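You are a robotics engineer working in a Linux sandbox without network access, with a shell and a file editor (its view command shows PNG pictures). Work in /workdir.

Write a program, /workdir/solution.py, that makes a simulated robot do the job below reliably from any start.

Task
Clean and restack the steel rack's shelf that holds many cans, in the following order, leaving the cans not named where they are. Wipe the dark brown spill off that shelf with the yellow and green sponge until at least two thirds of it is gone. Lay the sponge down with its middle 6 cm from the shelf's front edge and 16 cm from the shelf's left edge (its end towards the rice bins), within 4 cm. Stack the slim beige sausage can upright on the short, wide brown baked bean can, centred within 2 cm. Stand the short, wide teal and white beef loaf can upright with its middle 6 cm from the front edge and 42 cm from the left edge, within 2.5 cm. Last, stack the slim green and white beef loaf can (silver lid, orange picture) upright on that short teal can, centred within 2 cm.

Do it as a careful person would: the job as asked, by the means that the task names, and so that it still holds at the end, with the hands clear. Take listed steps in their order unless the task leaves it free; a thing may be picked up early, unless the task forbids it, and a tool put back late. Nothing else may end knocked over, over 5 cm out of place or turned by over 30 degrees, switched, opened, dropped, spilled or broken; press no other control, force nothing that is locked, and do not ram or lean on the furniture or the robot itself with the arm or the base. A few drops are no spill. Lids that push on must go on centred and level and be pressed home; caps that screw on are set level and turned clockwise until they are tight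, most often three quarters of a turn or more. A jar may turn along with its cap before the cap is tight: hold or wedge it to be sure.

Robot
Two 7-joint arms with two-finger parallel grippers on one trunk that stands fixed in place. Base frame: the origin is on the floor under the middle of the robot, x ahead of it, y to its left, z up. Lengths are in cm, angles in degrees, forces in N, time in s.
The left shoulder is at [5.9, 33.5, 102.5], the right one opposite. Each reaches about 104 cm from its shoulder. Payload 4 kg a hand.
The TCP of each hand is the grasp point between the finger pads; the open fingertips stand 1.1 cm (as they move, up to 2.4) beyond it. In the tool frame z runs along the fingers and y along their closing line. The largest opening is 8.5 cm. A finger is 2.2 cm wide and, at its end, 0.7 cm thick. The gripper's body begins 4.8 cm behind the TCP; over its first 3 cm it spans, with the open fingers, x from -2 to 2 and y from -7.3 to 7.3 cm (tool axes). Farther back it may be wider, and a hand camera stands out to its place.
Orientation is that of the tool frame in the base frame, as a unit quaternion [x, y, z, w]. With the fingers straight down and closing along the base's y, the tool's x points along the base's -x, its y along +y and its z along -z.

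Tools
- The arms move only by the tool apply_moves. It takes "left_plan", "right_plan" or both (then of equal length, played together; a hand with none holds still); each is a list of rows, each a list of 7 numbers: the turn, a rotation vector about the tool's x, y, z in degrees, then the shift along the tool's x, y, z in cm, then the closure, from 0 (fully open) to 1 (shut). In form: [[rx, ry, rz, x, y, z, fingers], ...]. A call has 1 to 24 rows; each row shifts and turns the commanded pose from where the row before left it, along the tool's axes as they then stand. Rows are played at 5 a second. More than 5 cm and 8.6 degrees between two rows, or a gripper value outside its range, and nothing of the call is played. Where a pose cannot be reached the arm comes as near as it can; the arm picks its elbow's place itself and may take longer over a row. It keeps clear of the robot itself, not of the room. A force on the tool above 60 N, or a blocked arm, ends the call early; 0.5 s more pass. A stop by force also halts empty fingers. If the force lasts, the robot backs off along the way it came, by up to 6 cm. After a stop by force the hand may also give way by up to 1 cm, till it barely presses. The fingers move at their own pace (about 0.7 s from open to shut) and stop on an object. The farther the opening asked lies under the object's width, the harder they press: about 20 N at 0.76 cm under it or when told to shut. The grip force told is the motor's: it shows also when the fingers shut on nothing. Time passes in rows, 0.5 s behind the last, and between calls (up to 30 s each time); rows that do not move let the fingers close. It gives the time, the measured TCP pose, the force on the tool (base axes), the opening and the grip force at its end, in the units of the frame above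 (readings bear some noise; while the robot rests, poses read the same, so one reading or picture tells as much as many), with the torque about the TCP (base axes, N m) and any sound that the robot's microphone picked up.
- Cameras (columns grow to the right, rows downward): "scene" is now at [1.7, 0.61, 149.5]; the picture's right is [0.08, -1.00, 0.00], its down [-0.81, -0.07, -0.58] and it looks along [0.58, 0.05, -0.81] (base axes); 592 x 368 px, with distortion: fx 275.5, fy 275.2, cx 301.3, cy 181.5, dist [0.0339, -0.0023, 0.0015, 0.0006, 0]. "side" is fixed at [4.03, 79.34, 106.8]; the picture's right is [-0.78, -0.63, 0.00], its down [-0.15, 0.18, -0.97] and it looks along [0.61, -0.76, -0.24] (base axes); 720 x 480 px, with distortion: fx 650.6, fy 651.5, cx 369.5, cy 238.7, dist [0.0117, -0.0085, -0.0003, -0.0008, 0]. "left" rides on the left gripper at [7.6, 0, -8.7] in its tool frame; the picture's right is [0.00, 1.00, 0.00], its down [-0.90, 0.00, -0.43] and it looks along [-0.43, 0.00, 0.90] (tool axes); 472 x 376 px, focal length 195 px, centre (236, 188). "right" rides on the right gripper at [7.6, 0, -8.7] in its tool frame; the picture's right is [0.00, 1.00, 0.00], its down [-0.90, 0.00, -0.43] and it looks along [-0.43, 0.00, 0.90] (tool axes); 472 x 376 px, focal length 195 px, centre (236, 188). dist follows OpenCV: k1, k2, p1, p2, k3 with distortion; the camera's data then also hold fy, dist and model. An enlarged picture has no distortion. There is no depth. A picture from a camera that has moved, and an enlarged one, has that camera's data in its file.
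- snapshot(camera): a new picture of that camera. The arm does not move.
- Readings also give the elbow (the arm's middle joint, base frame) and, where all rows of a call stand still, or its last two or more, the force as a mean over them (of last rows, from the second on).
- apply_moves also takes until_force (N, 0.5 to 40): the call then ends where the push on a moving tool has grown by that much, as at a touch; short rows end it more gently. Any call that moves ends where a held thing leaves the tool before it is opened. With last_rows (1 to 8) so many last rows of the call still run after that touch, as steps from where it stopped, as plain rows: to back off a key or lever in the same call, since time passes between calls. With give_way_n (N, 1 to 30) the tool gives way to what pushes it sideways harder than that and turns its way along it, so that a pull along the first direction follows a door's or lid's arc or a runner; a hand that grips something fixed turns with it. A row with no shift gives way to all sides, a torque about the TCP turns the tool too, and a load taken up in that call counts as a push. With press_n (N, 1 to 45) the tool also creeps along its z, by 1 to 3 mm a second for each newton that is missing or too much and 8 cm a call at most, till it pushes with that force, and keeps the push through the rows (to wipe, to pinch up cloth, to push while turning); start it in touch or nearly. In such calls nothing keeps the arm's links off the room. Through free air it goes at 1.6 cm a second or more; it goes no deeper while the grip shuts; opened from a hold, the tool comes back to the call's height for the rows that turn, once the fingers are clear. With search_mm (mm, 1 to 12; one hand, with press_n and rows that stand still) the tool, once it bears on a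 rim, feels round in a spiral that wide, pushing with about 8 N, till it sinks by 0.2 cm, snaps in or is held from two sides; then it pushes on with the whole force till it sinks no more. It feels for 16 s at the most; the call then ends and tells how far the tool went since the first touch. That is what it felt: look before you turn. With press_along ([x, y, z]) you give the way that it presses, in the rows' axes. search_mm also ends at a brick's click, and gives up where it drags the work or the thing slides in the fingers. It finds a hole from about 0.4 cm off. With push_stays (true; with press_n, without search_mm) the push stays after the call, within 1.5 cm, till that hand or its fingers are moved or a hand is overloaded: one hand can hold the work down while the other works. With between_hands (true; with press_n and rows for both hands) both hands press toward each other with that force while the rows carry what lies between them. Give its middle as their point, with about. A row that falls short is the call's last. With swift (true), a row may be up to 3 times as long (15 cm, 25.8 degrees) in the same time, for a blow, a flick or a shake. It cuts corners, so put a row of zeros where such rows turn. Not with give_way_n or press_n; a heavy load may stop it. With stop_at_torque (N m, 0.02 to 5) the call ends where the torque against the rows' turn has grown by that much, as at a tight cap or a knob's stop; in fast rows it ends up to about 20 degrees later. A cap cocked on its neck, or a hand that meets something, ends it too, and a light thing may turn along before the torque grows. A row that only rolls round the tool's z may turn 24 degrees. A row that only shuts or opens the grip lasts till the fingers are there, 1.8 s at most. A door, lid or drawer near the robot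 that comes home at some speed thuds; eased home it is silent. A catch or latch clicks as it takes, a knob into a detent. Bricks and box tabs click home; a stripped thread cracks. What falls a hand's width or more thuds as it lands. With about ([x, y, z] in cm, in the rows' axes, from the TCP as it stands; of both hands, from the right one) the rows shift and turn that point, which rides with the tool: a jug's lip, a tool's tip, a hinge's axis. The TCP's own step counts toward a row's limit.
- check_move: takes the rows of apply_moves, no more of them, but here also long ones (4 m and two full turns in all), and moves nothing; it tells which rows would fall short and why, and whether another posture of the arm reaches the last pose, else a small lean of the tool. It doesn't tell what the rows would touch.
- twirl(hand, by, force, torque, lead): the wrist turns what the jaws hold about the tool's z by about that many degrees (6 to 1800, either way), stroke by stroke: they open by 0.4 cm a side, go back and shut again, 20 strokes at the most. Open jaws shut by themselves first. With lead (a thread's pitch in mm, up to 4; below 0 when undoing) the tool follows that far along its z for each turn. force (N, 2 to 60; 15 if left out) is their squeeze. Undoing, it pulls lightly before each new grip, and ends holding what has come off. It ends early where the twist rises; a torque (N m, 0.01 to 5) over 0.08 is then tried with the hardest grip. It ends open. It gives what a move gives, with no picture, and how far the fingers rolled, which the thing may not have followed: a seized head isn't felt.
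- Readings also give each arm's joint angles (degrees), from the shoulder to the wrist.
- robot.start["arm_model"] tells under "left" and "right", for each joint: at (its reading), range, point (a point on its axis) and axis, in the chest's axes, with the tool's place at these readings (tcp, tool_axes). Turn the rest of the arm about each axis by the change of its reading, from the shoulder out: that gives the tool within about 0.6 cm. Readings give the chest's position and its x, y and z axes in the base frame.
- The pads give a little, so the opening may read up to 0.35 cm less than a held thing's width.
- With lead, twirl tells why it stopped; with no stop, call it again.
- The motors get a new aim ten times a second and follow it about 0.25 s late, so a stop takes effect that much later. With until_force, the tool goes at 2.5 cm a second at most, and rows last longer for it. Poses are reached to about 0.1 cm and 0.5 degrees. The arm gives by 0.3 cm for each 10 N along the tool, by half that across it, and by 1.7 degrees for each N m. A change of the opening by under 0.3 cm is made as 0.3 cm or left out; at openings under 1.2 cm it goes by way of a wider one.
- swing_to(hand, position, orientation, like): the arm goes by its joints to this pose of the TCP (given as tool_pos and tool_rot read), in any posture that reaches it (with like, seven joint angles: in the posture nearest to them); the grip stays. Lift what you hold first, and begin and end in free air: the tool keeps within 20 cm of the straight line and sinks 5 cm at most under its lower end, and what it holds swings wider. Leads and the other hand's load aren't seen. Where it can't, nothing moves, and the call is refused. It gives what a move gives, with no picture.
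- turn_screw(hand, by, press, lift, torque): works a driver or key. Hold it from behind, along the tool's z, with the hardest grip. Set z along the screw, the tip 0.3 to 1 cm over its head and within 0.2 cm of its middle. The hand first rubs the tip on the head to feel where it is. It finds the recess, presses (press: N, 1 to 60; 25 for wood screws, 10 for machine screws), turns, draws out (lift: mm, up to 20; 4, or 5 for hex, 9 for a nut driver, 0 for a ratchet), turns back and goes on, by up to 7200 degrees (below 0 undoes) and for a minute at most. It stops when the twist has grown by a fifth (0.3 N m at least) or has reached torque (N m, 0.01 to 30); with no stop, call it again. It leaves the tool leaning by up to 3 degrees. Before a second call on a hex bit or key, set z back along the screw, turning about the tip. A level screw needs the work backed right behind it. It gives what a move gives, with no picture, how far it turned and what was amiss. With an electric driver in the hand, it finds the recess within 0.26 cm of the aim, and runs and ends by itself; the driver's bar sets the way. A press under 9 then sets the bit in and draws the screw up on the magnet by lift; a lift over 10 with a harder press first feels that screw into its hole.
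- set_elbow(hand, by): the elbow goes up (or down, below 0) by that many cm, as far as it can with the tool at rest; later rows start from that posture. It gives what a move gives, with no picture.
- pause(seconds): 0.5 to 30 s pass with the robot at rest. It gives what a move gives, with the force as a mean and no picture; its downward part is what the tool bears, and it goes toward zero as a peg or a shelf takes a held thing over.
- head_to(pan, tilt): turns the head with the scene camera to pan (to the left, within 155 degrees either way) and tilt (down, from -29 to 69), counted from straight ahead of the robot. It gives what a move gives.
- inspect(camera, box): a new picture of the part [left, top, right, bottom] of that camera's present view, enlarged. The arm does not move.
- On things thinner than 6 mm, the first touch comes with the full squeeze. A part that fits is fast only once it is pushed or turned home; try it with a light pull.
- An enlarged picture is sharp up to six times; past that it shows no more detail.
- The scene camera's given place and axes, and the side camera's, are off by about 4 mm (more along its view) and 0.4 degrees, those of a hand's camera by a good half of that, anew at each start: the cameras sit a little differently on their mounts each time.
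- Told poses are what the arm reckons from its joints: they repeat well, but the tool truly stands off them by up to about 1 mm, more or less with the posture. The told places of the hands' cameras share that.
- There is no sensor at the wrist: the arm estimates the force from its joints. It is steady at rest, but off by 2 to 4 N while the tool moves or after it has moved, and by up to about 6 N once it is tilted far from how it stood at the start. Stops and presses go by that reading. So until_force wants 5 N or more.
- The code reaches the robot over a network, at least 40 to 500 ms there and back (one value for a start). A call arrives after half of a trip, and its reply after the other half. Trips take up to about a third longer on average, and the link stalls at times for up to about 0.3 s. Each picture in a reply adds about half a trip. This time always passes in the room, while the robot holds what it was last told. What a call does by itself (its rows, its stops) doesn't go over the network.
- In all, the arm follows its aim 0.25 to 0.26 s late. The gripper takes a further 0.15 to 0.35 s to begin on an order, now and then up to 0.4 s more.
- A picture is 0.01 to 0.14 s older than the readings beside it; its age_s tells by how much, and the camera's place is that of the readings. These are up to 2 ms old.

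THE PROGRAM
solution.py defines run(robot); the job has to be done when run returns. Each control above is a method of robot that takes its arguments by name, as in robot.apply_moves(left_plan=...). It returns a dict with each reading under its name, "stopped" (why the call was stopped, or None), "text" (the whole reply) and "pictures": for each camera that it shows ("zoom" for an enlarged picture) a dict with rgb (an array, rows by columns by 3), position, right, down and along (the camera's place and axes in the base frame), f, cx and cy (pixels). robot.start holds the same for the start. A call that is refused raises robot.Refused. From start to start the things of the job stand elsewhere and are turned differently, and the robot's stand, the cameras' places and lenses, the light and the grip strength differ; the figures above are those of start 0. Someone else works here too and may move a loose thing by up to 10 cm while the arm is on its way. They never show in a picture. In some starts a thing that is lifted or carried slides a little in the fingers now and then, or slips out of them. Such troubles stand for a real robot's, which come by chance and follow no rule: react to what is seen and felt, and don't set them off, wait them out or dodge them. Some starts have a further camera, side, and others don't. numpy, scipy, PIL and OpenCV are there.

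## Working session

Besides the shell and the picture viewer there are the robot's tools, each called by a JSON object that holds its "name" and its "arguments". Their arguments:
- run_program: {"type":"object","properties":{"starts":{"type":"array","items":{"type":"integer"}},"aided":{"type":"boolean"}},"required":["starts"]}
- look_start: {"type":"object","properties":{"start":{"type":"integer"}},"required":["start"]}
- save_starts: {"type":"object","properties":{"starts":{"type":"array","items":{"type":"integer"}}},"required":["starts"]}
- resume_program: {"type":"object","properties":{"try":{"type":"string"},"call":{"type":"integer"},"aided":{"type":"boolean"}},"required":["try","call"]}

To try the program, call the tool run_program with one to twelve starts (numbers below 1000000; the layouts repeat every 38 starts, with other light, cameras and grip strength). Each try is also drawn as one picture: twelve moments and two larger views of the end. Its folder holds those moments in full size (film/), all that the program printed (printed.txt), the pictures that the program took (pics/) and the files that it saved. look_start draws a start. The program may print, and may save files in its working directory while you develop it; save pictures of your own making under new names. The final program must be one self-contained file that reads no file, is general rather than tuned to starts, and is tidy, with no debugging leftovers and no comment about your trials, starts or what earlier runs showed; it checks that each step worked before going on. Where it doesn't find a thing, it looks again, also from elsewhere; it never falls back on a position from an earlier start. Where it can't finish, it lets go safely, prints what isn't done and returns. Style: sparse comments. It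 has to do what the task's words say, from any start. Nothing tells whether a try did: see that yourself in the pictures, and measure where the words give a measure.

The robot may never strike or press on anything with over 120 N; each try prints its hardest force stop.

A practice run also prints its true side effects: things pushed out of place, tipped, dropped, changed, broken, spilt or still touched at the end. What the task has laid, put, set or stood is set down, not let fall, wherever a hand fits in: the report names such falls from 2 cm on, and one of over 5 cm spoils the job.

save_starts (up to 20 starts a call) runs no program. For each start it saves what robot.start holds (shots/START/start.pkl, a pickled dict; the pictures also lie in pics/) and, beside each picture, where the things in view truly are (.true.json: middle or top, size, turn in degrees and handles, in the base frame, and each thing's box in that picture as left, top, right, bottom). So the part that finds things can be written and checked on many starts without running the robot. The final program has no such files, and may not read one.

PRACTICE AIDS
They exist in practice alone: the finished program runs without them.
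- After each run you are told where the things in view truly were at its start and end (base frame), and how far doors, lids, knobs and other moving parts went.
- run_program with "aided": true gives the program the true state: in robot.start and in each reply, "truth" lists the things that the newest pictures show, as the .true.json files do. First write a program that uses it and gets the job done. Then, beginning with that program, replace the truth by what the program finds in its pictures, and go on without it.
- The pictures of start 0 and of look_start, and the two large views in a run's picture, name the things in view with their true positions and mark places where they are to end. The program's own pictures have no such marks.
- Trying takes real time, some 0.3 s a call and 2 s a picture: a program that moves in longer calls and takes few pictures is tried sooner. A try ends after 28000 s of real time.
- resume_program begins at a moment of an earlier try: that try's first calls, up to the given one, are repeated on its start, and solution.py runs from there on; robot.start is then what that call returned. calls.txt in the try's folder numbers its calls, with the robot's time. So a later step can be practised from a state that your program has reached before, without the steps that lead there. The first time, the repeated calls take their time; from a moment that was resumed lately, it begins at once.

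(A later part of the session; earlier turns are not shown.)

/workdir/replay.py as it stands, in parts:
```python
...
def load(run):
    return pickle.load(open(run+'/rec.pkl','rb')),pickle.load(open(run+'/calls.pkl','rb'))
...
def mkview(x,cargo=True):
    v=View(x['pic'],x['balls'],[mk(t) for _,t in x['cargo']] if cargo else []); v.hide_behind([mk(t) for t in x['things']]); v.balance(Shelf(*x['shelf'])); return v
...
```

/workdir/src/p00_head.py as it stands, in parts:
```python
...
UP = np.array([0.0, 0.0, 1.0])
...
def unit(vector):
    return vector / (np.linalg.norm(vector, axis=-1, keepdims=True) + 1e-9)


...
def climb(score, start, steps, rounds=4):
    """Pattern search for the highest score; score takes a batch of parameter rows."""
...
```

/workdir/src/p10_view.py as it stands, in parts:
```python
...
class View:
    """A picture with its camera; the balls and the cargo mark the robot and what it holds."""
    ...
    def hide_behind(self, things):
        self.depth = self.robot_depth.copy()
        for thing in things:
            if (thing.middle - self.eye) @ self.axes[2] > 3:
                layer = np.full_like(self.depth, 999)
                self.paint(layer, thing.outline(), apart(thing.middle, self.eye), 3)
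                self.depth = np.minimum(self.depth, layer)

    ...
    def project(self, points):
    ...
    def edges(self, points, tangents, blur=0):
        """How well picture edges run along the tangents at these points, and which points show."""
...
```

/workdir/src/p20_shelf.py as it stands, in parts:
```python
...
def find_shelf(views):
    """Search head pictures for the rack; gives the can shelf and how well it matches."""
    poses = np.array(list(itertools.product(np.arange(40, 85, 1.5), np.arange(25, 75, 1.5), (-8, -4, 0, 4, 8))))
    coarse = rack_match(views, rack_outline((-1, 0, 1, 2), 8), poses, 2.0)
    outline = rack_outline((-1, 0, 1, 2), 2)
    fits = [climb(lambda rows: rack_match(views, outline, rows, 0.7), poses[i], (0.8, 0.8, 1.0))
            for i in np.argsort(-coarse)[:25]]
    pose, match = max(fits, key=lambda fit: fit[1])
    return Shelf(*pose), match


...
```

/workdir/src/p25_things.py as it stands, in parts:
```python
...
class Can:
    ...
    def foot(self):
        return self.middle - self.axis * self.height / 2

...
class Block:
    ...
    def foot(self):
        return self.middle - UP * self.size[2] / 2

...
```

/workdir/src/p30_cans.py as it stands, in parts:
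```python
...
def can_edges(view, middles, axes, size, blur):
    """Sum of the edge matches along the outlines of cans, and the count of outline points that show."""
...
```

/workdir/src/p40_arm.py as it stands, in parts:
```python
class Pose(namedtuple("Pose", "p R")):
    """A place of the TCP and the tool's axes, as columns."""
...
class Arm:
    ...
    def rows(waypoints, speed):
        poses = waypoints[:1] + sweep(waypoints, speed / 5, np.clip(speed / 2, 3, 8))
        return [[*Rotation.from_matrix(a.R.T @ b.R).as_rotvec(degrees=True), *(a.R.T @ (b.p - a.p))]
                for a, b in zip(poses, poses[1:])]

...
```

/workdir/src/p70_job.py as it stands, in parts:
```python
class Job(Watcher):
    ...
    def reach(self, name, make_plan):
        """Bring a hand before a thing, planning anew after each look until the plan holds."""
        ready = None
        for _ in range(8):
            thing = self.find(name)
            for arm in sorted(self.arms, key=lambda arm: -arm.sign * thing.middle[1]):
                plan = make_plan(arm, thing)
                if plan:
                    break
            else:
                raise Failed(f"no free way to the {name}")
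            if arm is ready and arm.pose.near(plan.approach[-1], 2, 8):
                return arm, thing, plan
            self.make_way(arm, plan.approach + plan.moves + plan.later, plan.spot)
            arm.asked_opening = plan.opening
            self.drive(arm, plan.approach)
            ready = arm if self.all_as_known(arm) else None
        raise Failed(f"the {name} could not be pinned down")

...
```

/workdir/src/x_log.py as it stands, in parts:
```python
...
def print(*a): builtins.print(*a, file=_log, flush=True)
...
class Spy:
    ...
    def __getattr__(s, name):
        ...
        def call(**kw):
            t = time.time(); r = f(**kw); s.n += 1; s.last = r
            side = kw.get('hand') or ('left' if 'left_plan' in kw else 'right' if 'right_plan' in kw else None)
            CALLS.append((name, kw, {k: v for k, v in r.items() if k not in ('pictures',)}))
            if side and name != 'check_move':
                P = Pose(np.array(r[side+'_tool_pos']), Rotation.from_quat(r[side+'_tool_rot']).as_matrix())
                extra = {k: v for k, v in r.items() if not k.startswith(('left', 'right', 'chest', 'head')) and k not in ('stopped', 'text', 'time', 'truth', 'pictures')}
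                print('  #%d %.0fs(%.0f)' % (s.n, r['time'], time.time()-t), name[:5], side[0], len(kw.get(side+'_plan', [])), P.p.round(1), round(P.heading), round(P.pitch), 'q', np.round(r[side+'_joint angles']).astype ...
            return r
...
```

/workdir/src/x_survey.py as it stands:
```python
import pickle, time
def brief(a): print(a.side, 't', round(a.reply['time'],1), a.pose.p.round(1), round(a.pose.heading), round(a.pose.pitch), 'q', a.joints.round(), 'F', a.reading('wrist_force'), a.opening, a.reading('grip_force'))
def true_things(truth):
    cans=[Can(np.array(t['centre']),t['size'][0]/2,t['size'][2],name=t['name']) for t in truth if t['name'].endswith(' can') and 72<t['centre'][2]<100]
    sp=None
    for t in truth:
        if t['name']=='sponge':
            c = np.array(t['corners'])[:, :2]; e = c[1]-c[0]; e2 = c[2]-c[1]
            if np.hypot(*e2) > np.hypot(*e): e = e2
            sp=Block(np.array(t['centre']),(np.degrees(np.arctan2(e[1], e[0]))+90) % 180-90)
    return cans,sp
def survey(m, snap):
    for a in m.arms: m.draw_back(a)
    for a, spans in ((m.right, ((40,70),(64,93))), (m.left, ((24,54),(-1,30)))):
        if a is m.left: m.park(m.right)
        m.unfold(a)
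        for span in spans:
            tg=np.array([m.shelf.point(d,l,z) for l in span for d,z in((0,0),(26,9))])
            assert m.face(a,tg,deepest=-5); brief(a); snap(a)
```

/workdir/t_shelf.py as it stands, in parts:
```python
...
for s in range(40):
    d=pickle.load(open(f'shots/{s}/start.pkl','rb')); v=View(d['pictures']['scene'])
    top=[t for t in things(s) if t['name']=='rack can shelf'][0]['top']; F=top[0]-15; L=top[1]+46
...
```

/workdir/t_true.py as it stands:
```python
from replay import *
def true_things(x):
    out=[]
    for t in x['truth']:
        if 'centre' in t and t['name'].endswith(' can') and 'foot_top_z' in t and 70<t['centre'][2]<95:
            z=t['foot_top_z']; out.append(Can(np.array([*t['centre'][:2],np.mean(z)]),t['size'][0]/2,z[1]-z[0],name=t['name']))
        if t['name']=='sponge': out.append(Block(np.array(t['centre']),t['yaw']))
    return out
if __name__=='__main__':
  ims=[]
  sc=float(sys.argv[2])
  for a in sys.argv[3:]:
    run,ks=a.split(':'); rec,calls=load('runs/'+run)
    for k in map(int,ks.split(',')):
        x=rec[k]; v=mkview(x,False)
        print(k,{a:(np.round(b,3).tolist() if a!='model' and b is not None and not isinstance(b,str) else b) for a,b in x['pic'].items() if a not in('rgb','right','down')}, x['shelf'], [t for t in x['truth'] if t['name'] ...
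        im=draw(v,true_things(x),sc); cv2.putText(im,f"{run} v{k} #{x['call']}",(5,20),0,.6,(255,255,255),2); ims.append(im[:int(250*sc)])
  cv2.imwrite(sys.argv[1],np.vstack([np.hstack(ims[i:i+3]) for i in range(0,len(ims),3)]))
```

View /workdir/v/a.png

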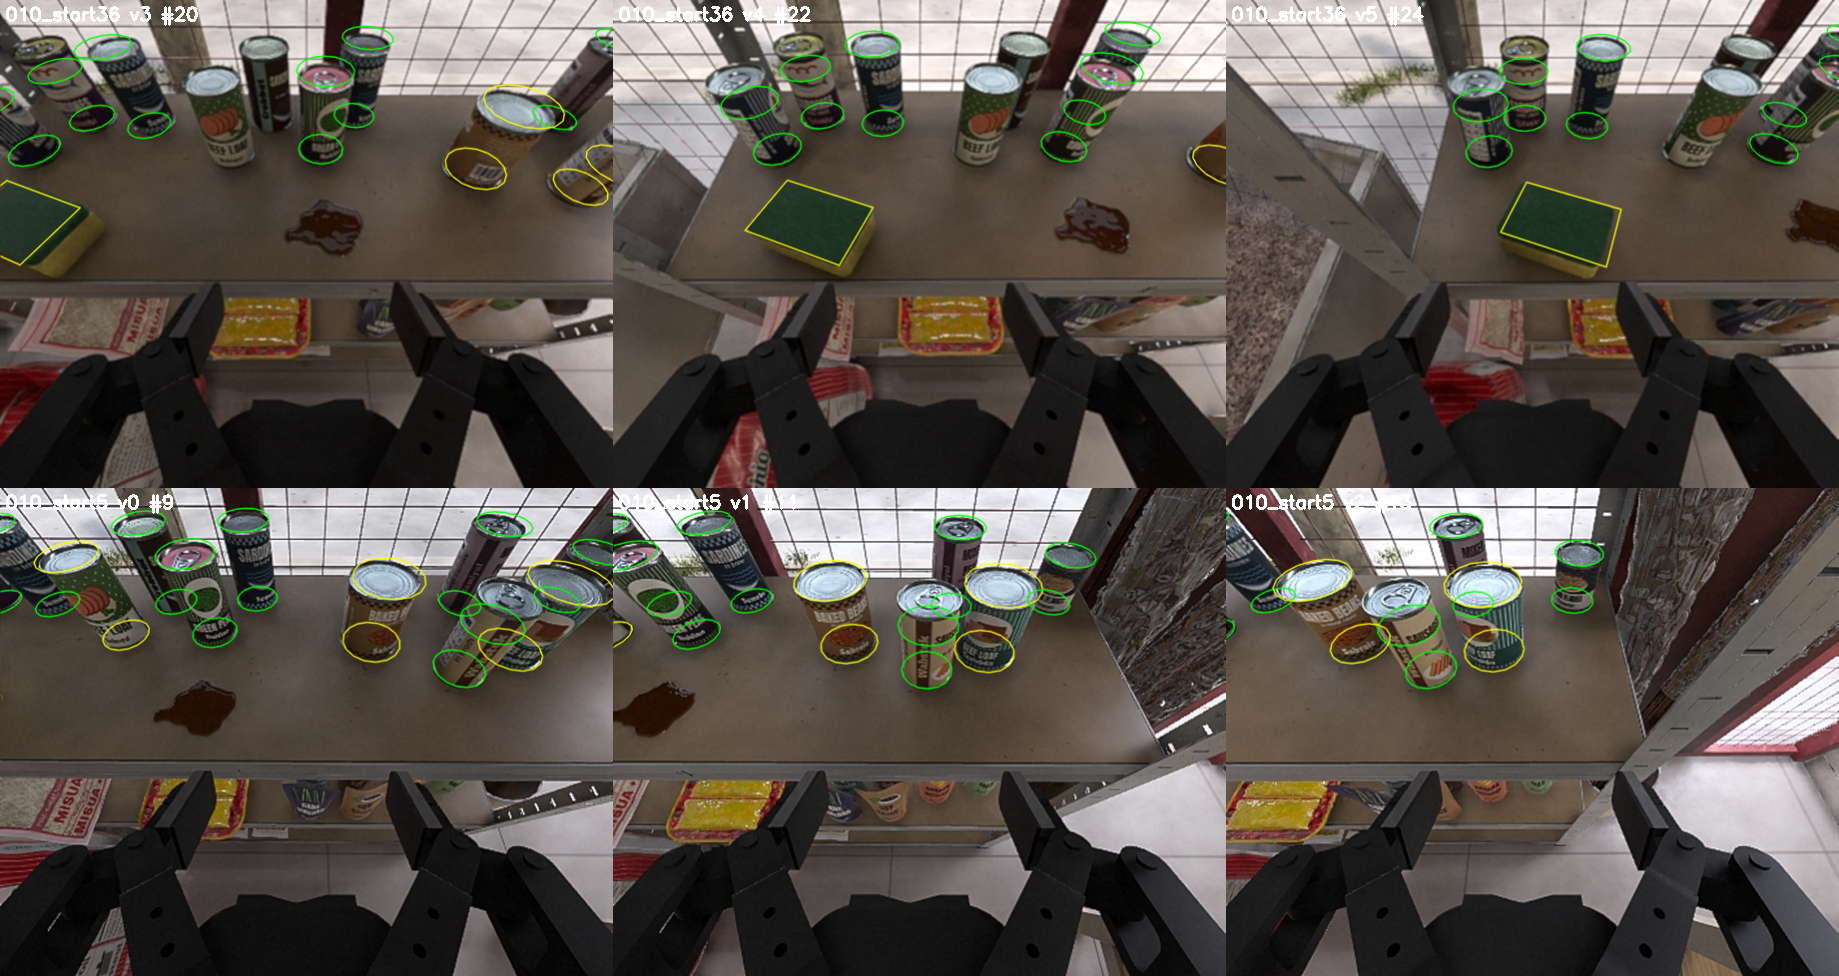

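```bash
cd /workdir && sed -i "s/Block(np.array(t\['centre'\]),t\['yaw'\])/Block(np.array(t['centre']),t.get('yaw',t.get('long_side_yaw',0)))/" t_true.py && python - <<'E'
import pickle
rec=pickle.load(open('/workdir/runs/010_start36/rec.pkl','rb'))
print([t for t in rec[4]['truth'] if t['name'] in('sponge','small beef loaf can')])
E
python t_true.py v/a.png 1.3 010_start36:3,4,5 010_start5:0,1,2 | cut -c1-150
```

```text
[{'name': 'sponge', 'centre': [69.9, 31.2, 73.8], 'corners': [[74.3, 34.3, 72.5], [68.8, 36.5, 72.5], [65.5, 28.1, 75.1], [71.1, 25.9, 72.5]], 'top_z': 75.4}, {'name': 'small beef loaf can', 'centre': [82.0, 14.5, 76.6], 'size': [5.4, 5.4, 8.8], 'yaw': -82.0, 'tilt': 0, 'foot_top_z': [72.2, 81.0]}]
3 {'position': [56.87, 5.46, 93.33], 'along': [0.5, -0.002, -0.866], 'f': 195.1, 'cx': 236.0, 'cy': 188.0, 'age_s': 0.038} (np.float64(65.399999999999
4 {'position': [57.12, 21.49, 93.46], 'along': [0.486, -0.003, -0.874], 'f': 195.1, 'cx': 236.0, 'cy': 188.0, 'age_s': 0.022} (np.float64(65.399999999
5 {'position': [57.13, 33.49, 93.39], 'along': [0.494, -0.004, -0.869], 'f': 195.1, 'cx': 236.0, 'cy': 188.0, 'age_s': 0.023} (np.float64(65.399999999
0 {'position': [61.3, -2.7, 93.43], 'along': [0.487, 0.005, -0.874], 'f': 195.1, 'cx': 236.0, 'cy': 188.0, 'age_s': 0.032} (np.float64(69.500000000000
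1 {'position': [61.23, -18.71, 93.37], 'along': [0.495, -0.0, -0.869], 'f': 195.1, 'cx': 236.0, 'cy': 188.0, 'age_s': 0.036} (np.float64(69.5000000000
2 {'position': [61.39, -30.68, 93.45], 'along': [0.487, -0.004, -0.873], 'f': 195.1, 'cx': 236.0, 'cy': 188.0, 'age_s': 0.024} (np.float64(69.50000000
```

View /workdir/v/a.png

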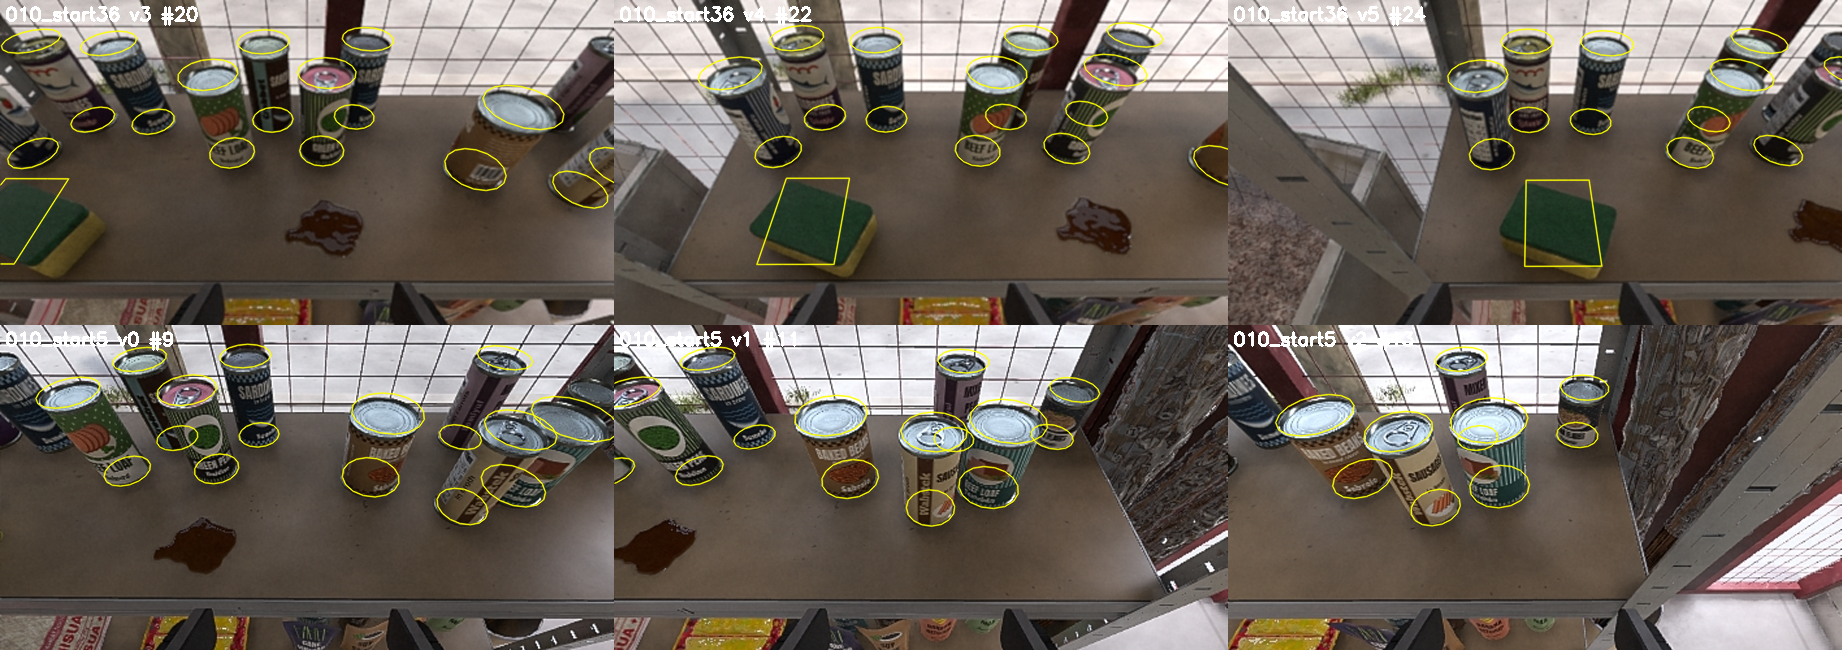

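```bash
cd /workdir && nproc && cat > t_calib.py <<'E'
"""true mount errors of the hand cameras, from the true places of the cans"""
from t_true import *
from scipy.optimize import minimize
def calib(run,side):
    rec,_=load(run); vs=[]
    for x in rec:
        if 'poses' not in x: return
        p,R,_=x['poses'][side]
        if np.linalg.norm(np.array(x['pic']['position'])-p)<13 and x['truth'] and len(vs)<10:
            v=mkview(x); cans=[c for c in true_things(x) if isinstance(c,Can) and c.foot[2]<72.5]; v.hide_behind([]); vs.append((v,v.eye.copy(),v.axes.copy(),R,cans))
    def score(q,blur):
        s=n=0
        for v,e,A,R,cans in vs:
            v.eye=e+q[:3]@A; v.axes=Rotation.from_rotvec(np.radians(q[3:])).as_matrix()@A
            for size in {(round(c.radius,1),round(c.height,1)) for c in cans}:
                a,b=can_edges(v,np.array([c.middle for c in cans if (round(c.radius,1),round(c.height,1))==size]),UP,size,blur); s+=a.sum(); n+=b.sum()
        return -s/n+0.01*(q[3:]**2).sum()
    q=np.zeros(6)
    for blur in (2,1,0): q=minimize(score,q,args=(blur,),method='Nelder-Mead',options=dict(initial_simplex=q+np.vstack([np.zeros(6),.25*np.eye(6)]),xatol=.01,fatol=1e-3)).x
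    return run,side,q,-score(np.zeros(6),0),-score(q,0)
if __name__=='__main__':
    from multiprocessing import Pool
    out=[o for o in Pool(4).starmap(calib,[(r,s) for r in sorted(glob.glob('runs/009*')+glob.glob('runs/010*')) for s in ('left','right')]) if o]
    for o in out: print(o[0],o[1],o[2],'%.2f -> %.2f'%o[3:])
    pickle.dump(out,open('v/calib.pkl','wb'))
E
time python t_calib.py
```

```text
2
runs/009_start11 left [ 0.28 -0.08  0.86  0.15 -0.09 -0.21] 0.29 -> 0.66
runs/009_start11 right [-0.03  0.08 -0.05 -0.25  0.06 -0.06] 0.56 -> 0.63
runs/009_start20 left [-0.06  0.16 -0.21  0.13  0.23  0.23] 0.47 -> 0.64
runs/009_start20 right [ 0.16  0.2  -0.13  0.03  0.2  -0.08] 0.52 -> 0.59
runs/009_start24 left [-0.04 -0.31  0.31 -0.03  0.01  0.05] 0.49 -> 0.59
runs/009_start24 right [-0.21 -0.05 -0.13 -0.11  0.07 -0.08] 0.42 -> 0.64
runs/009_start7 left [-0.08  0.12 -0.   -0.47  0.21  0.19] 0.43 -> 0.63
runs/009_start7 right [-0.03  0.12 -0.01  0.02  0.16  0.11] 0.53 -> 0.64
runs/010_start12 left [ 0.25  0.34  0.59 -0.08  0.21  0.16] 0.34 -> 0.58
runs/010_start12 right [ 0.03  0.08 -0.24 -0.07 -0.02  0.07] 0.52 -> 0.62
runs/010_start16 left [-0.16  0.05 -0.2  -0.12  0.06 -0.07] 0.47 -> 0.59
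runs/010_start16 right [ 0.05  0.06 -0.44  0.02  0.1  -0.01] 0.43 -> 0.63
runs/010_start18 left [-0.04 -0.13 -0.03 -0.16  0.15 -0.29] 0.46 -> 0.61
runs/010_start18 right [ 0.18  0.08  0.04 -0.23 -0.12  0.14] 0.48 -> 0.60
runs/010_start2 left [-0.06  0.17  0.07 -0.26  0.02  0.33] 0.50 -> 0.59
runs/010_start2 right [ 0.17 -0.09  0.31  0.19 -0.01 -0.  ] 0.49 -> 0.58
runs/010_start20 left [-0.06  0.21 -0.24  0.11  0.22  0.27] 0.45 -> 0.62
runs/010_start20 right [ 0.19  0.2  -0.1  -0.07  0.29 -0.07] 0.53 -> 0.59
runs/010_start24 left [ 0.1  -0.29  0.23  0.01  0.24  0.16] 0.47 -> 0.54
runs/010_start24 right [-0.18 -0.08 -0.13 -0.09 -0.05  0.1 ] 0.43 -> 0.59
runs/010_start31 left [-0.11  0.07 -0.13 -0.17  0.21  0.22] 0.42 -> 0.63
runs/010_start31 right [ 0.3  -0.15  0.15  0.05  0.17 -0.16] 0.50 -> 0.62
runs/010_start36 left [-0.03  0.03 -0.69 -0.07 -0.07 -0.02] 0.31 -> 0.62
runs/010_start36 right [-0.08  0.09  0.25 -0.23  0.15 -0.02] 0.52 -> 0.62
runs/010_start5 left [ 0.08 -0.03 -0.24  0.09  0.01 -0.06] 0.50 -> 0.61
runs/010_start5 right [ 0.33 -0.13 -0.36  0.05 -0.    0.22] 0.33 -> 0.60
runs/010_start9 left [ 0.06 -0.11  0.19  0.04  0.09 -0.13] 0.52 -> 0.59
runs/010_start9 right [ 0.25 -0.21 -0.32 -0.21  0.04 -0.08] 0.28 -> 0.59
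real	0m46.312s
user	1m28.002s
sys	0m0.781s
```

```bash
cd /workdir && python - <<'E'
from replay import *
rec,_=load('runs/009_start11')
ims=[np.asarray(x['pic']['rgb'],float) for x in rec if x['poses']['right'][2]>8.45 and np.linalg.norm(np.array(x['pic']['position'])-x['poses']['right'][0])<13]
print(len(ims),[x['poses']['right'][2] for x in rec if x['poses']['right'][2]>8.4 and np.linalg.norm(np.array(x['pic']['position'])-x['poses']['right'][0])<13])
x=rec[0]; p,R,_=x['poses']['right']; v=View(x['pic']); print((v.eye-p)@R, v.axes@R)
im=np.mean(ims,0); im=(255*(im/255)**.55).astype(np.uint8)[200:,0:260,::-1]
sc=6; im=cv2.resize(im,None,fx=sc,fy=sc,interpolation=cv2.INTER_CUBIC)
for u in range(0,260,20): cv2.line(im,(u*sc+3,0),(u*sc+3,12),(0,255,255)); cv2.putText(im,str(u),(u*sc+5,24),0,.45,(0,255,255))
for w in range(200,376,20):
    cv2.putText(im,str(w),(14,(w-200)*sc+8),0,.45,(0,255,255))
    for u in range(0,260,20): cv2.circle(im,(u*sc+3,(w-200)*sc+3),1,(0,255,255))
for pt in [(1.1,-4.26,1.1),(-1.1,-4.26,1.1),(1.1,-4.96,1.1),(1.1,-4.26,-2.65),(-1.1,-4.26,-2.65)]:
    uv=v.project(p+R@pt); print(pt,uv); cv2.circle(im,(int((uv[0]+.5)*sc),int((uv[1]-200+.5)*sc)),4,(0,0,255))
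cv2.imwrite('v/a.png',im)
E
```

```text
23 [8.51, 8.51, 8.51, 8.51, 8.51, 8.51, 8.51, 8.51, 8.51, 8.51, 8.51, 8.48, 8.48, 8.48, 8.51, 8.51, 8.51, 8.51, 8.51, 8.51, 8.51, 8.51, 8.51]
[ 7.56  0.02 -8.68] [[-0.    1.   -0.  ]
 [-0.9  -0.   -0.43]
 [-0.43 -0.    0.9 ]]
(1.1, -4.26, 1.1) [163.66 214.66]
(-1.1, -4.26, 1.1) [169.11 243.43]
(1.1, -4.96, 1.1) [151.91 214.67]
(1.1, -4.26, -2.65) [134.14 264.13]
(-1.1, -4.26, -2.65) [144.64 298.4 ]
```

View /workdir/v/a.png

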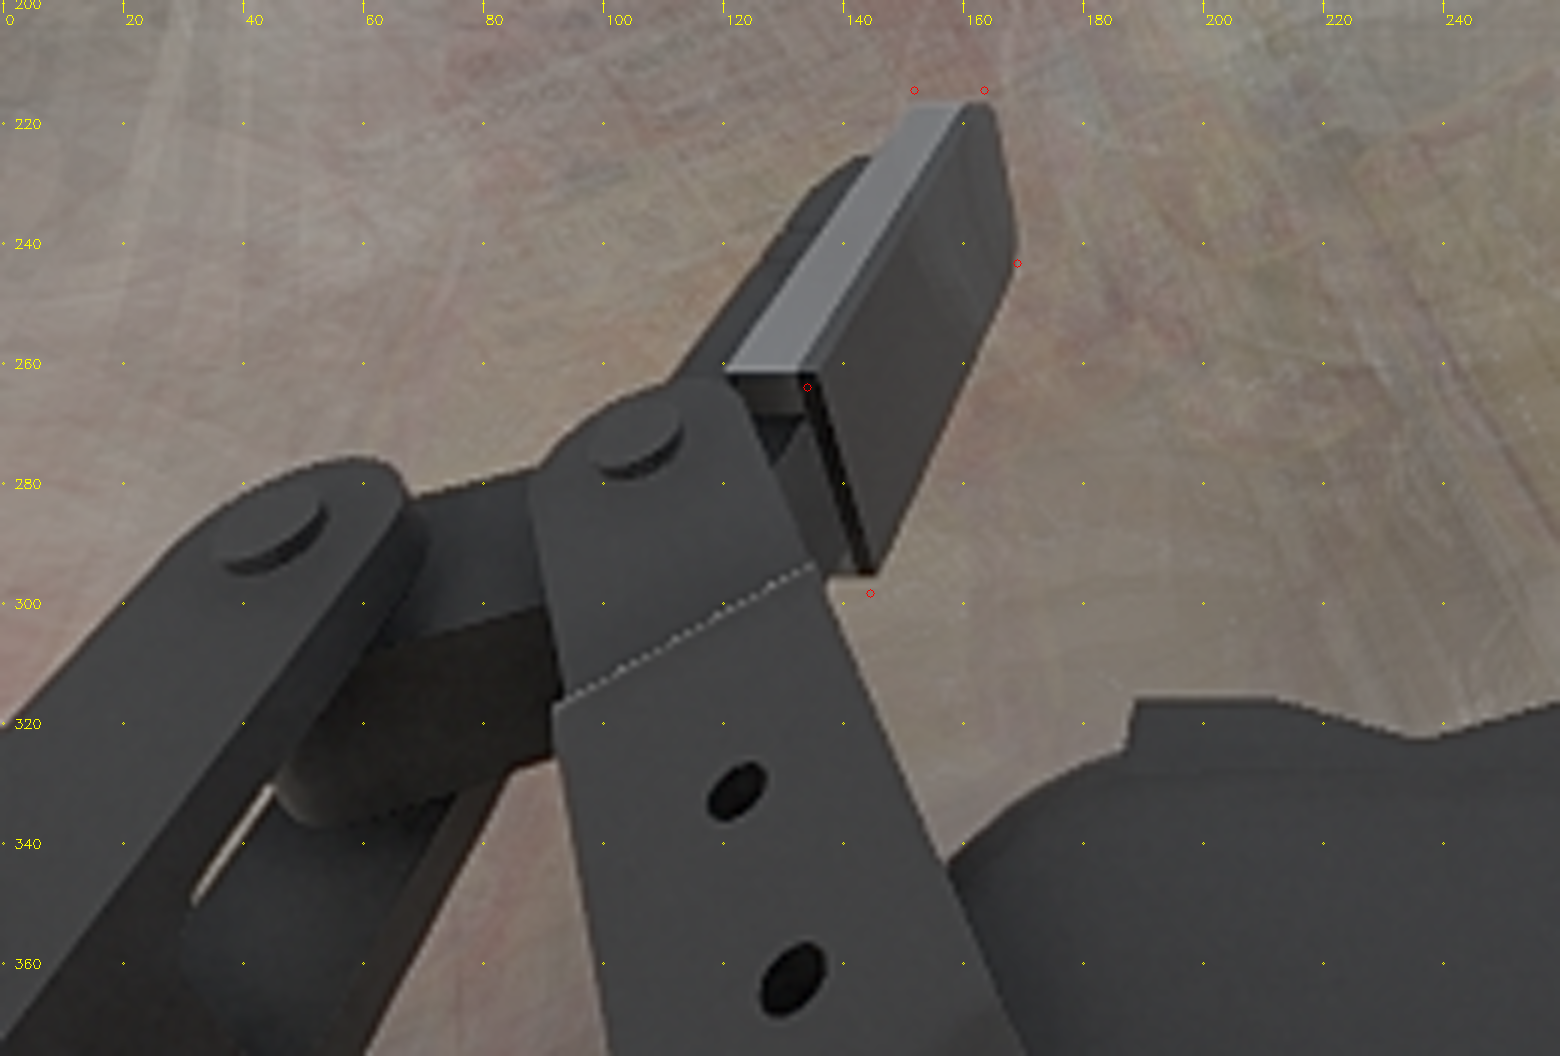

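```bash
cd /workdir && cat > t_grip.py <<'E'
from t_true import *
cal={(r,s):q for r,s,q,*_ in pickle.load(open('v/calib.pkl','rb'))}
rec,_=load('runs/009_start11'); x=rec[0]; p,R,_=x['poses']['right']; v=View(x['pic']); q=cal['runs/009_start11','right']
E=(v.eye+q[:3]@v.axes-p)@R; A=Rotation.from_rotvec(np.radians(q[3:])).as_matrix()@v.axes@R
def back(u,w,X):
    d=np.array([(u+.5-236)/195.1,(w+.5-188)/195.1,1])@A; return E+d*(X-E[0])/d[0]
segs=[((168.3,243.5,-1.1),(145.3,294.5,-1.1)),((164.8,218,1),(168.8,240,-.9)),((132.5,234,.7),(112.5,261,.7)),((137.5,297,1.95),(156.5,342,1.95)),((92.3,327,1.95),(97.4,357,1.95)),((10,309.4,1.35),(26,292.5,1.35)),((83.5,329,-1.35),(68.2,359,-1.35)),((69,282,.75),(88,277.3,.75)),((189,315.8,1.5),(212,315.8,1.5)),((214,316.3,1.5),(233,322.3,1.5))]
M=np.array([[back(*a),back(*b)] for a,b in segs])
def outline(M):
    L=np.vstack([M,M*(1,-1,1)]); return np.concatenate([np.linspace(a,b,8) for a,b in L]),np.repeat(unit(L[:,1]-L[:,0]),8,0)
def fit(vs,M):
    P,T=outline(M)
    def score(rows,blur=0): return np.mean([v.edges((P-rows[:,None])@R.T+p,T@R.T,blur)[0].mean(1) for v,p,R in vs],0)
    g=np.arange(-1.2,1.21,.15); rows=np.array(list(itertools.product(g,g,g))); s=score(rows,2.0)
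    return climb(score,rows[np.argmax(s)],(.08,)*3,4)
data=[]
for (run,side),q in cal.items():
    rec,_=load(run); vs=[(View(x['pic']),*x['poses'][side][:2]) for x in rec[:6] if np.linalg.norm(np.array(x['pic']['position'])-x['poses'][side][0])<13]
    data.append((run,side,q,vs))
for it in range(3):
    res=[]
    for run,side,q,vs in data:
        o,m=fit(vs,M); A_=vs[0][0].axes@vs[0][2]; res.append((o,o-q[:3]@A_,m,q[:3]@A_))
        if it==2: print(run,side,A_@o,q[:3],round(m,2),[ (np.linalg.norm(f[0]-o).round(2),round(f[1],2)) for f in (fit([w],M) for w in vs)][:3])
    d=np.array([r[1] for r in res]); print('bias',d.mean(0),'sd',d.std(0),'match',np.mean([r[2] for r in res]),'slope',[np.polyfit([r[3][k] for r in res],[r[0][k] for r in res],1)[0].round(2) for k in range(3)])
    if it==2: break
    for i in range(len(M)):
        n=unit(np.cross(M[i,1]-M[i,0],M[i].mean(0)-E)); ray=unit(M[i]-E)
        def seg(r): return M[i]+np.outer(r[:2],n)+r[2]*ray
        def sc(rows):
            out=[]
            for r in rows:
                P,T=outline(seg(r)[None]); out.append(np.mean([v.edges((P-o[0])@R.T+p,T@R.T,0)[0].mean() for o,dd in zip(res,data) for v,p,R in dd[3][:1]])-.01*r[2]**2)
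            return np.array(out)
        r,m=climb(sc,(0,0,0),(.02,.02,.2),2); M[i]=seg(r); print(i,r,round(m,2),end='; ')
    print()
    M=M-d.mean(0)
print(np.round(M,2).reshape(-1,6).tolist())
E
time python t_grip.py | sed 's/np.float64//g'
```

```text
bias [ 0.09 -0.06 -0.04] sd [0.09 0.08 0.05] match 0.856596419674853 slope [(0.8), (0.79), (0.95)]
0 [ 0.01  0.03 -0.2 ] 0.92; 1 [ 0.02  0.   -0.3 ] 0.91; 2 [-0.02 -0.02 -0.3 ] 0.97; 3 [-0.03 -0.03  0.1 ] 0.81; 4 [0. 0. 0.] 0.82; 5 [ 0.    0.01 -0.2 ] 0.83; 6 [ 0.01  0.   -0.4 ] 0.96; 7 [ 0.   0.  -0.4] 1.01; 8 [ 0.01 -0.01  0.2 ] 0.95; 9 [-0.01  0.01  0.2 ] 1.05; 
bias [-0.07 -0.06  0.05] sd [0.09 0.08 0.05] match 0.869108592500709 slope [(0.78), (0.77), (0.95)]
0 [-0.03 -0.02 -0.2 ] 0.92; 1 [-0.03 -0.04  0.  ] 0.9; 2 [ 0.   -0.01 -0.1 ] 0.97; 3 [-0.02 -0.02  0.1 ] 0.8; 4 [0.  0.  0.1] 0.82; 5 [-0.02 -0.01  0.2 ] 0.81; 6 [ 0.   -0.02 -0.2 ] 0.96; 7 [0. 0. 0.] 1.01; 8 [0.   0.01 0.1 ] 1.01; 9 [0.  0.  0.1] 1.04; 
runs/009_start11 left [ 0.29 -0.04  0.87] [ 0.28 -0.08  0.86] 0.72 [((0.02), 0.74), ((0.02), 0.74), ((0.02), 0.72)]
runs/009_start11 right [-0.05  0.1   0.08] [-0.03  0.08 -0.05] 0.98 [((0.02), 1.07), ((0.0), 0.99), ((0.02), 1.0)]
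runs/009_start20 left [-0.03  0.25 -0.13] [-0.06  0.16 -0.21] 0.88 [((0.03), 0.98), ((0.04), 0.96), ((0.02), 0.93)]
runs/009_start20 right [ 0.04  0.19 -0.13] [ 0.16  0.2  -0.13] 0.89 [((0.01), 1.02), ((0.04), 0.98), ((0.04), 0.96)]
runs/009_start24 left [-0.13 -0.02  0.37] [-0.04 -0.31  0.31] 0.9 [((0.06), 0.96), ((0.02), 0.97), ((0.03), 0.97)]
runs/009_start24 right [-0.28 -0.05 -0.04] [-0.21 -0.05 -0.13] 0.76 [((0.05), 1.03), ((0.03), 1.03), ((0.12), 1.03)]
runs/009_start7 left [-0.08  0.05  0.06] [-0.08  0.12 -0.  ] 0.82 [((0.02), 0.99), ((0.06), 0.97), ((0.05), 0.91)]
runs/009_start7 right [-0.12  0.11  0.01] [-0.03  0.12 -0.01] 0.93 [((0.02), 1.05), ((0.04), 0.99), ((0.05), 0.99)]
runs/010_start12 left [0.23 0.3  0.65] [0.25 0.34 0.59] 0.72 [((0.09), 0.86), ((0.04), 0.84), ((0.04), 0.85)]
runs/010_start12 right [ 0.    0.08 -0.24] [ 0.03  0.08 -0.24] 0.97 [((0.02), 1.04), ((0.02), 0.98), ((0.02), 0.96)]
runs/010_start16 left [-0.1   0.06 -0.04] [-0.16  0.05 -0.2 ] 0.91 [((0.01), 0.93), ((0.01), 0.94), ((0.02), 0.89)]
runs/010_start16 right [-0.03  0.12 -0.32] [ 0.05  0.06 -0.44] 0.76 [((0.07), 1.02), ((0.09), 0.97), ((0.04), 0.99)]
runs/010_start18 left [-0.11 -0.06  0.17] [-0.04 -0.13 -0.03] 0.8 [((0.04), 1.02), ((0.11), 1.01), ((0.01), 1.02)]
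runs/010_start18 right [0.16 0.06 0.12] [0.18 0.08 0.04] 0.93 [((0.01), 1.07), ((0.02), 1.01), ((0.05), 1.06)]
runs/010_start2 left [0.07 0.13 0.12] [-0.06  0.17  0.07] 0.9 [((0.03), 1.0), ((0.03), 0.96), ((0.04), 0.94)]
runs/010_start2 right [0.14 0.03 0.38] [ 0.17 -0.09  0.31] 0.92 [((0.02), 0.98), ((0.03), 0.96), ((0.02), 0.92)]
runs/010_start20 left [-0.03  0.23 -0.12] [-0.06  0.21 -0.24] 0.92 [((0.03), 0.98), ((0.02), 0.96), ((0.01), 0.92)]
runs/010_start20 right [ 0.    0.17 -0.14] [ 0.19  0.2  -0.1 ] 0.96 [((0.01), 1.01), ((0.02), 0.99), ((0.03), 0.97)]
runs/010_start24 left [-0.14 -0.02  0.38] [ 0.1  -0.29  0.23] 0.91 [((0.05), 0.96), ((0.04), 0.96), ((0.0), 0.96)]
runs/010_start24 right [-0.23 -0.03 -0.05] [-0.18 -0.08 -0.13] 0.99 [((0.04), 1.04), ((0.02), 1.02), ((0.02), 1.04)]
runs/010_start31 left [-0.09  0.03 -0.1 ] [-0.11  0.07 -0.13] 0.95 [((0.02), 1.02), ((0.02), 1.0), ((0.03), 0.97)]
runs/010_start31 right [ 0.16 -0.06  0.22] [ 0.3  -0.15  0.15] 0.83 [((0.07), 0.96), ((0.03), 0.9), ((0.03), 0.88)]
runs/010_start36 left [-0.04  0.01 -0.63] [-0.03  0.03 -0.69] 0.89 [((0.04), 1.0), ((0.02), 0.94), ((0.06), 0.99)]
runs/010_start36 right [-0.15  0.09  0.24] [-0.08  0.09  0.25] 0.99 [((0.03), 1.02), ((0.02), 1.0), ((0.01), 1.05)]
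runs/010_start5 left [-0.01  0.05 -0.18] [ 0.08 -0.03 -0.24] 0.77 [((0.1), 1.03), ((0.05), 0.97), ((0.02), 1.02)]
runs/010_start5 right [ 0.2  -0.04 -0.27] [ 0.33 -0.13 -0.36] 0.84 [((0.02), 1.05), ((0.08), 1.01), ((0.04), 1.07)]
runs/010_start9 left [-0.09 -0.12  0.28] [ 0.06 -0.11  0.19] 0.91 [((0.04), 0.93), ((0.02), 0.93), ((0.03), 0.94)]
runs/010_start9 right [ 0.08 -0.21 -0.24] [ 0.25 -0.21 -0.32] 0.75 [((0.09), 1.06), ((0.04), 1.01), ((0.09), 1.07)]
bias [-0.06 -0.06  0.05] sd [0.09 0.08 0.05] match 0.8745179678884251 slope [(0.78), (0.76), (0.94)]
[[-0.86, -4.14, 0.75, -0.82, -4.08, -2.74], [1.14, -3.98, 0.59, -0.73, -4.16, 0.91], [0.92, -5.35, -0.53, 0.95, -5.34, -2.41], [1.78, -3.02, -4.74, 1.76, -1.98, -5.97], [1.86, -3.77, -5.63, 1.85, -3.21, -6.29], [1.31, -7.09, -4.81, 1.33, -7.17, -4.22], [-0.93, -5.97, -4.15, -0.9, -5.84, -5.14], [0.98, -6.35, -3.51, 0.98, -5.76, -3.3], [1.23, -1.37, -4.94, 1.23, -0.65, -4.95], [1.22, -0.59, -4.97, 1.23, 0.02, -5.13]]
real	0m44.798s
user	0m43.819s
sys	0m2.277s
```

```bash
cd /workdir && cat > t_grip2.py <<'E'
from t_true import *
from scipy.optimize import minimize
L=[]
for s in range(40):
    st=pickle.load(open(f'shots/{s}/start.pkl','rb'))
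    for side in('left','right'):
        P=Pose(np.array(st[side+'_tool_pos']),Rotation.from_quat(st[side+'_tool_rot']).as_matrix()); v=View(st['pictures'][side]); L.append([*((v.eye-P.p)@P.R),*(v.axes@P.R)[2],v.pic['f'],st[side+'_opening']])
print(np.mean(L,0).round(3).tolist(),np.std(L,0).round(3).tolist())
LENS=np.mean(L,0)[:3]; al=unit(np.mean(L,0)[3:6]*(1,0,1)); LA=np.array([(0,1,0),np.cross(al,(0,1,0)),al])
M=np.array([[-0.86, -4.14, 0.75, -0.82, -4.08, -2.74], [1.14, -3.98, 0.59, -0.73, -4.16, 0.91], [0.92, -5.35, -0.53, 0.95, -5.34, -2.41], [1.78, -3.02, -4.74, 1.76, -1.98, -5.97], [1.86, -3.77, -5.63, 1.85, -3.21, -6.29], [1.31, -7.09, -4.81, 1.33, -7.17, -4.22], [-0.93, -5.97, -4.15, -0.9, -5.84, -5.14], [0.98, -6.35, -3.51, 0.98, -5.76, -3.3], [1.23, -1.37, -4.94, 1.23, -0.65, -4.95], [1.22, -0.59, -4.97, 1.23, 0.02, -5.13]]).reshape(-1,2,3)
def outline(M):
    L=np.vstack([M,M*(1,-1,1)]); return np.concatenate([np.linspace(a,b,8) for a,b in L]),np.repeat(unit(L[:,1]-L[:,0]),8,0)
def fit(vs,M):
    P,T=outline(M); P=(P-LENS)@LA.T; T=T@LA.T
    def score(rows,blur=0): return np.mean([v.edges((P-rows[:,None])@v.axes+v.eye,T@v.axes,blur)[0].mean(1) for v in vs],0)
    g=np.arange(-1.2,1.21,.2); rows=np.array(list(itertools.product(g,g,g))); s=score(rows,2.0)
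    return climb(score,rows[np.argmax(s)],(.1,)*3,5)
data=[]
for run in sorted(glob.glob('runs/009*')+glob.glob('runs/010*')):
    rec,_=load(run)
    for side in('left','right'):
        xs=[x for x in rec if np.linalg.norm(np.array(x['pic']['position'])-x['poses'][side][0])<13 and x['truth']][:14]
        vs=[]
        for x in xs:
            v=mkview(x); v.hide_behind([]); v.e0=v.eye.copy(); v.p0=dict(v.pic); v.cans=[c for c in true_things(x) if isinstance(c,Can) and c.foot[2]<72.5]; vs.append(v)
        data.append(vs)
def total(offs,b):
    s=n=0
    for vs,o in zip(data,offs):
        for v in vs:
            v.eye=v.e0+(o[0]+b)@v.axes
            for size in {(round(c.radius,1),round(c.height,1)) for c in v.cans}:
                a,k=can_edges(v,np.array([c.middle for c in v.cans if (round(c.radius,1),round(c.height,1))==size]),UP,size,0); s+=a.sum(); n+=k.sum()
    return s/n
for du,dv in ((0,0),(.25,0),(.5,0),(.5,.5),(.5,-.5),(.75,0)):
    for vs in data:
        for v in vs: v.eye=v.e0; v.pic=dict(v.p0,cx=v.p0['cx']+du,cy=v.p0['cy']+dv)
    offs=[fit(vs[:3],M) for vs in data]
    r=minimize(lambda b:-total(offs,b),np.zeros(3),method='Nelder-Mead',options=dict(initial_simplex=np.vstack([np.zeros(3),.05*np.eye(3)]),xatol=.01,fatol=1e-3))
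    print(du,dv,'grip match',np.mean([o[1] for o in offs]).round(3),np.min([o[1] for o in offs]).round(3),'cans',round(total(offs,0),3),r.x,round(-r.fun,3))
E
time python t_grip2.py
```

```text
[7.567, 0.023, -8.69, -0.43, -0.0, 0.903, 195.1, 8.519] [0.031, 0.02, 0.022, 0.001, 0.001, 0.001, 0.0, 0.01]
0 0 grip match 0.25 0.125 cans 0.468 [-0.01 -0.06 -0.07] 0.481
0.25 0 grip match 0.247 0.126 cans 0.459 [ 0.01 -0.05 -0.05] 0.469
0.5 0 grip match 0.243 0.126 cans 0.449 [ 0.02 -0.05 -0.07] 0.459
0.5 0.5 grip match 0.246 0.112 cans 0.467 [ 0.03 -0.01 -0.07] 0.472
0.5 -0.5 grip match 0.241 0.112 cans 0.433 [ 0.03 -0.1  -0.03] 0.452
0.75 0 grip match 0.245 0.126 cans 0.455 [ 0.05 -0.07 -0.06] 0.47
real	1m51.880s
user	1m48.652s
sys	0m4.205s
```

```bash
cd /workdir && sed -i 's/offs=\[fit(vs\[:3\],M) for vs in data\]/offs=[fit([View(v.pic) for v in vs[:2]],M) for vs in data]/; s/x\[.truth.\]\]\[:14\]/x["truth"]][:8]/' t_grip2.py && time python t_grip2.py
```

```text
[7.567, 0.023, -8.69, -0.43, -0.0, 0.903, 195.1, 8.519] [0.031, 0.02, 0.022, 0.001, 0.001, 0.001, 0.0, 0.01]
0 0 grip match 0.983 0.739 cans 0.513 [-0.   -0.07 -0.08] 0.539
0.25 0 grip match 0.983 0.742 cans 0.511 [ 0.02 -0.08 -0.07] 0.539
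0.5 0 grip match 0.981 0.743 cans 0.507 [ 0.05 -0.07 -0.08] 0.538
0.5 0.5 grip match 0.981 0.746 cans 0.523 [ 0.06 -0.03 -0.09] 0.541
0.5 -0.5 grip match 0.981 0.739 cans 0.486 [ 0.06 -0.13 -0.07] 0.535
0.75 0 grip match 0.979 0.743 cans 0.502 [ 0.08 -0.08 -0.08] 0.537
real	1m18.465s
user	1m16.615s
sys	0m2.527s
```

```bash
cd /workdir && cat > t_grip3.py <<'E'
from t_true import *
LENS=np.array([7.57,0.02,-8.69]); al=unit(np.array([-.43,0,.903])); LA=np.array([(0,1,0),np.cross(al,(0,1,0)),al])
E=LENS+np.array([-.03,.05,-.02])@LA
def back(u,w,X):
    d=np.array([(u+.5-236)/195.1,(w+.5-188)/195.1,1])@LA; return E+d*(X-E[0])/d[0]
segs=[((168.3,243.5,-1.1),(145.3,294.5,-1.1)),((164.8,218,1),(168.8,240,-.9)),((132.5,234,.7),(112.5,261,.7)),((137.5,297,1.95),(156.5,342,1.95)),((92.3,327,1.95),(97.4,357,1.95)),((10,309.4,1.35),(26,292.5,1.35)),((83.5,329,-1.35),(68.2,359,-1.35)),((69,282,.75),(88,277.3,.75)),((189,315.8,1.5),(212,315.8,1.5)),((214,316.3,1.5),(233,322.3,1.5))]
M=np.array([[back(*a),back(*b)] for a,b in segs])
def outline(M):
    L=np.vstack([M,M*(1,-1,1)]); return (np.concatenate([np.linspace(a,b,8) for a,b in L])-LENS)@LA.T,np.repeat(unit(L[:,1]-L[:,0]),8,0)@LA.T
def fit(v,M,o=None):
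    P,T=outline(M)
    def score(rows,blur=0):
        a,b=v.edges((P-rows[:,None])@v.axes+v.eye,T@v.axes,blur); return a.sum(1)/(b.sum(1)+10)
    if o is None: g=np.arange(-1.2,1.21,.2); rows=np.array(list(itertools.product(g,g,g))); o=rows[np.argmax(score(rows,2.0))]
    return climb(score,o,(.1,)*3,5)
vs=[View(pickle.load(open(f'shots/{s}/start.pkl','rb'))['pictures'][side]) for s in range(40) for side in('left','right')]
offs=[fit(v,M) for v in vs]
for it in range(4):
    O=np.array([o[0] for o in offs]); print(O.mean(0),O.std(0),np.sort([o[1] for o in offs])[[0,1,2,3,10,40]])
    if it==3: break
    for i in range(len(M)):
        n=unit(np.cross(M[i,1]-M[i,0],M[i].mean(0)-E)); ray=unit(M[i]-E)
        def seg(r): return M[i]+np.outer(r[:2],n)+r[2]*ray*(i>1)
        def sc(rows):
            PT=[outline(seg(r)[None]) for r in rows]; P=np.array([a for a,_ in PT]); T=np.array([a for _,a in PT])
            return np.mean([(1+3*np.linalg.norm(o[0]))*v.edges((P-o[0])@v.axes+v.eye,T@v.axes,0)[0].mean(1) for o,v in zip(offs,vs)],0)
        r,m=climb(sc,(0,0,0),(.02,.02,.2),3); M[i]=seg(r); print(i,r,round(m,2),end='; ')
    print(); offs=[fit(v,M,o[0]) for v,o in zip(vs,offs)]
print(np.round(M,2).reshape(-1,6).tolist())
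cal=pickle.load(open('v/calib.pkl','rb'))
d=np.array([offs[2*int(r.split('start')[1])+(s=='right')][0]-q[:3] for r,s,q,*_ in cal]); print(d.mean(0),d.std(0))
E
time python t_grip3.py
```

```text
[-0.01 -0.06 -0.03] [0.14 0.13 0.27] [0.77 0.78 0.78 0.79 0.82 0.87]
0 [-0.01  0.02  0.  ] 1.64; 1 [0.01 0.   0.  ] 1.89; 2 [-0.03 -0.02 -0.35] 1.84; 3 [-0.03 -0.03  0.1 ] 1.55; 4 [0.01 0.01 0.  ] 1.79; 5 [-0.01  0.    0.1 ] 1.71; 6 [ 0.01  0.   -0.65] 1.91; 7 [ 0.01  0.01 -0.5 ] 1.88; 8 [ 0.01 -0.01  0.15] 1.96; 9 [-0.01  0.01  0.15] 2.06; 
[-0.01 -0.06 -0.03] [0.14 0.13 0.27] [0.81 0.81 0.82 0.83 0.85 0.92]
0 [0. 0. 0.] 1.64; 1 [0.01 0.   0.  ] 1.89; 2 [ 0.   -0.01 -0.05] 1.84; 3 [0. 0. 0.] 1.57; 4 [0. 0. 0.] 1.8; 5 [0. 0. 0.] 1.71; 6 [ 0.01 -0.01 -0.1 ] 1.91; 7 [0. 0. 0.] 1.88; 8 [0.   0.   0.05] 1.97; 9 [-0.01  0.    0.1 ] 2.06; 
[-0.01 -0.06 -0.03] [0.14 0.13 0.27] [0.81 0.81 0.82 0.83 0.86 0.92]
0 [0. 0. 0.] 1.64; 1 [0. 0. 0.] 1.89; 2 [ 0.    0.   -0.05] 1.84; 3 [0. 0. 0.] 1.57; 4 [0. 0. 0.] 1.8; 5 [0. 0. 0.] 1.71; 6 [0. 0. 0.] 1.92; 7 [0.   0.   0.05] 1.88; 8 [0. 0. 0.] 1.97; 9 [0. 0. 0.] 2.06; 
[-0.01 -0.06 -0.03] [0.14 0.13 0.27] [0.81 0.81 0.82 0.83 0.86 0.92]
[[-1.1, -4.33, 1.04, -1.11, -4.3, -2.5], [1.0, -4.14, 0.84, -0.9, -4.29, 1.14], [0.97, -5.42, -0.56, 1.0, -5.4, -2.42], [1.87, -3.07, -4.75, 1.86, -2.04, -5.96], [1.95, -3.81, -5.63, 1.95, -3.26, -6.29], [1.28, -7.26, -4.75, 1.29, -7.33, -4.15], [-0.8, -5.98, -4.19, -0.77, -5.83, -5.17], [1.03, -6.41, -3.52, 1.04, -5.82, -3.31], [1.34, -1.45, -4.96, 1.33, -0.74, -4.98], [1.28, -0.68, -4.97, 1.29, -0.08, -5.13]]
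[-0.04 -0.05 -0.03] [0.07 0.08 0.05]
real	0m8.725s
user	0m8.417s
sys	0m0.638s
```

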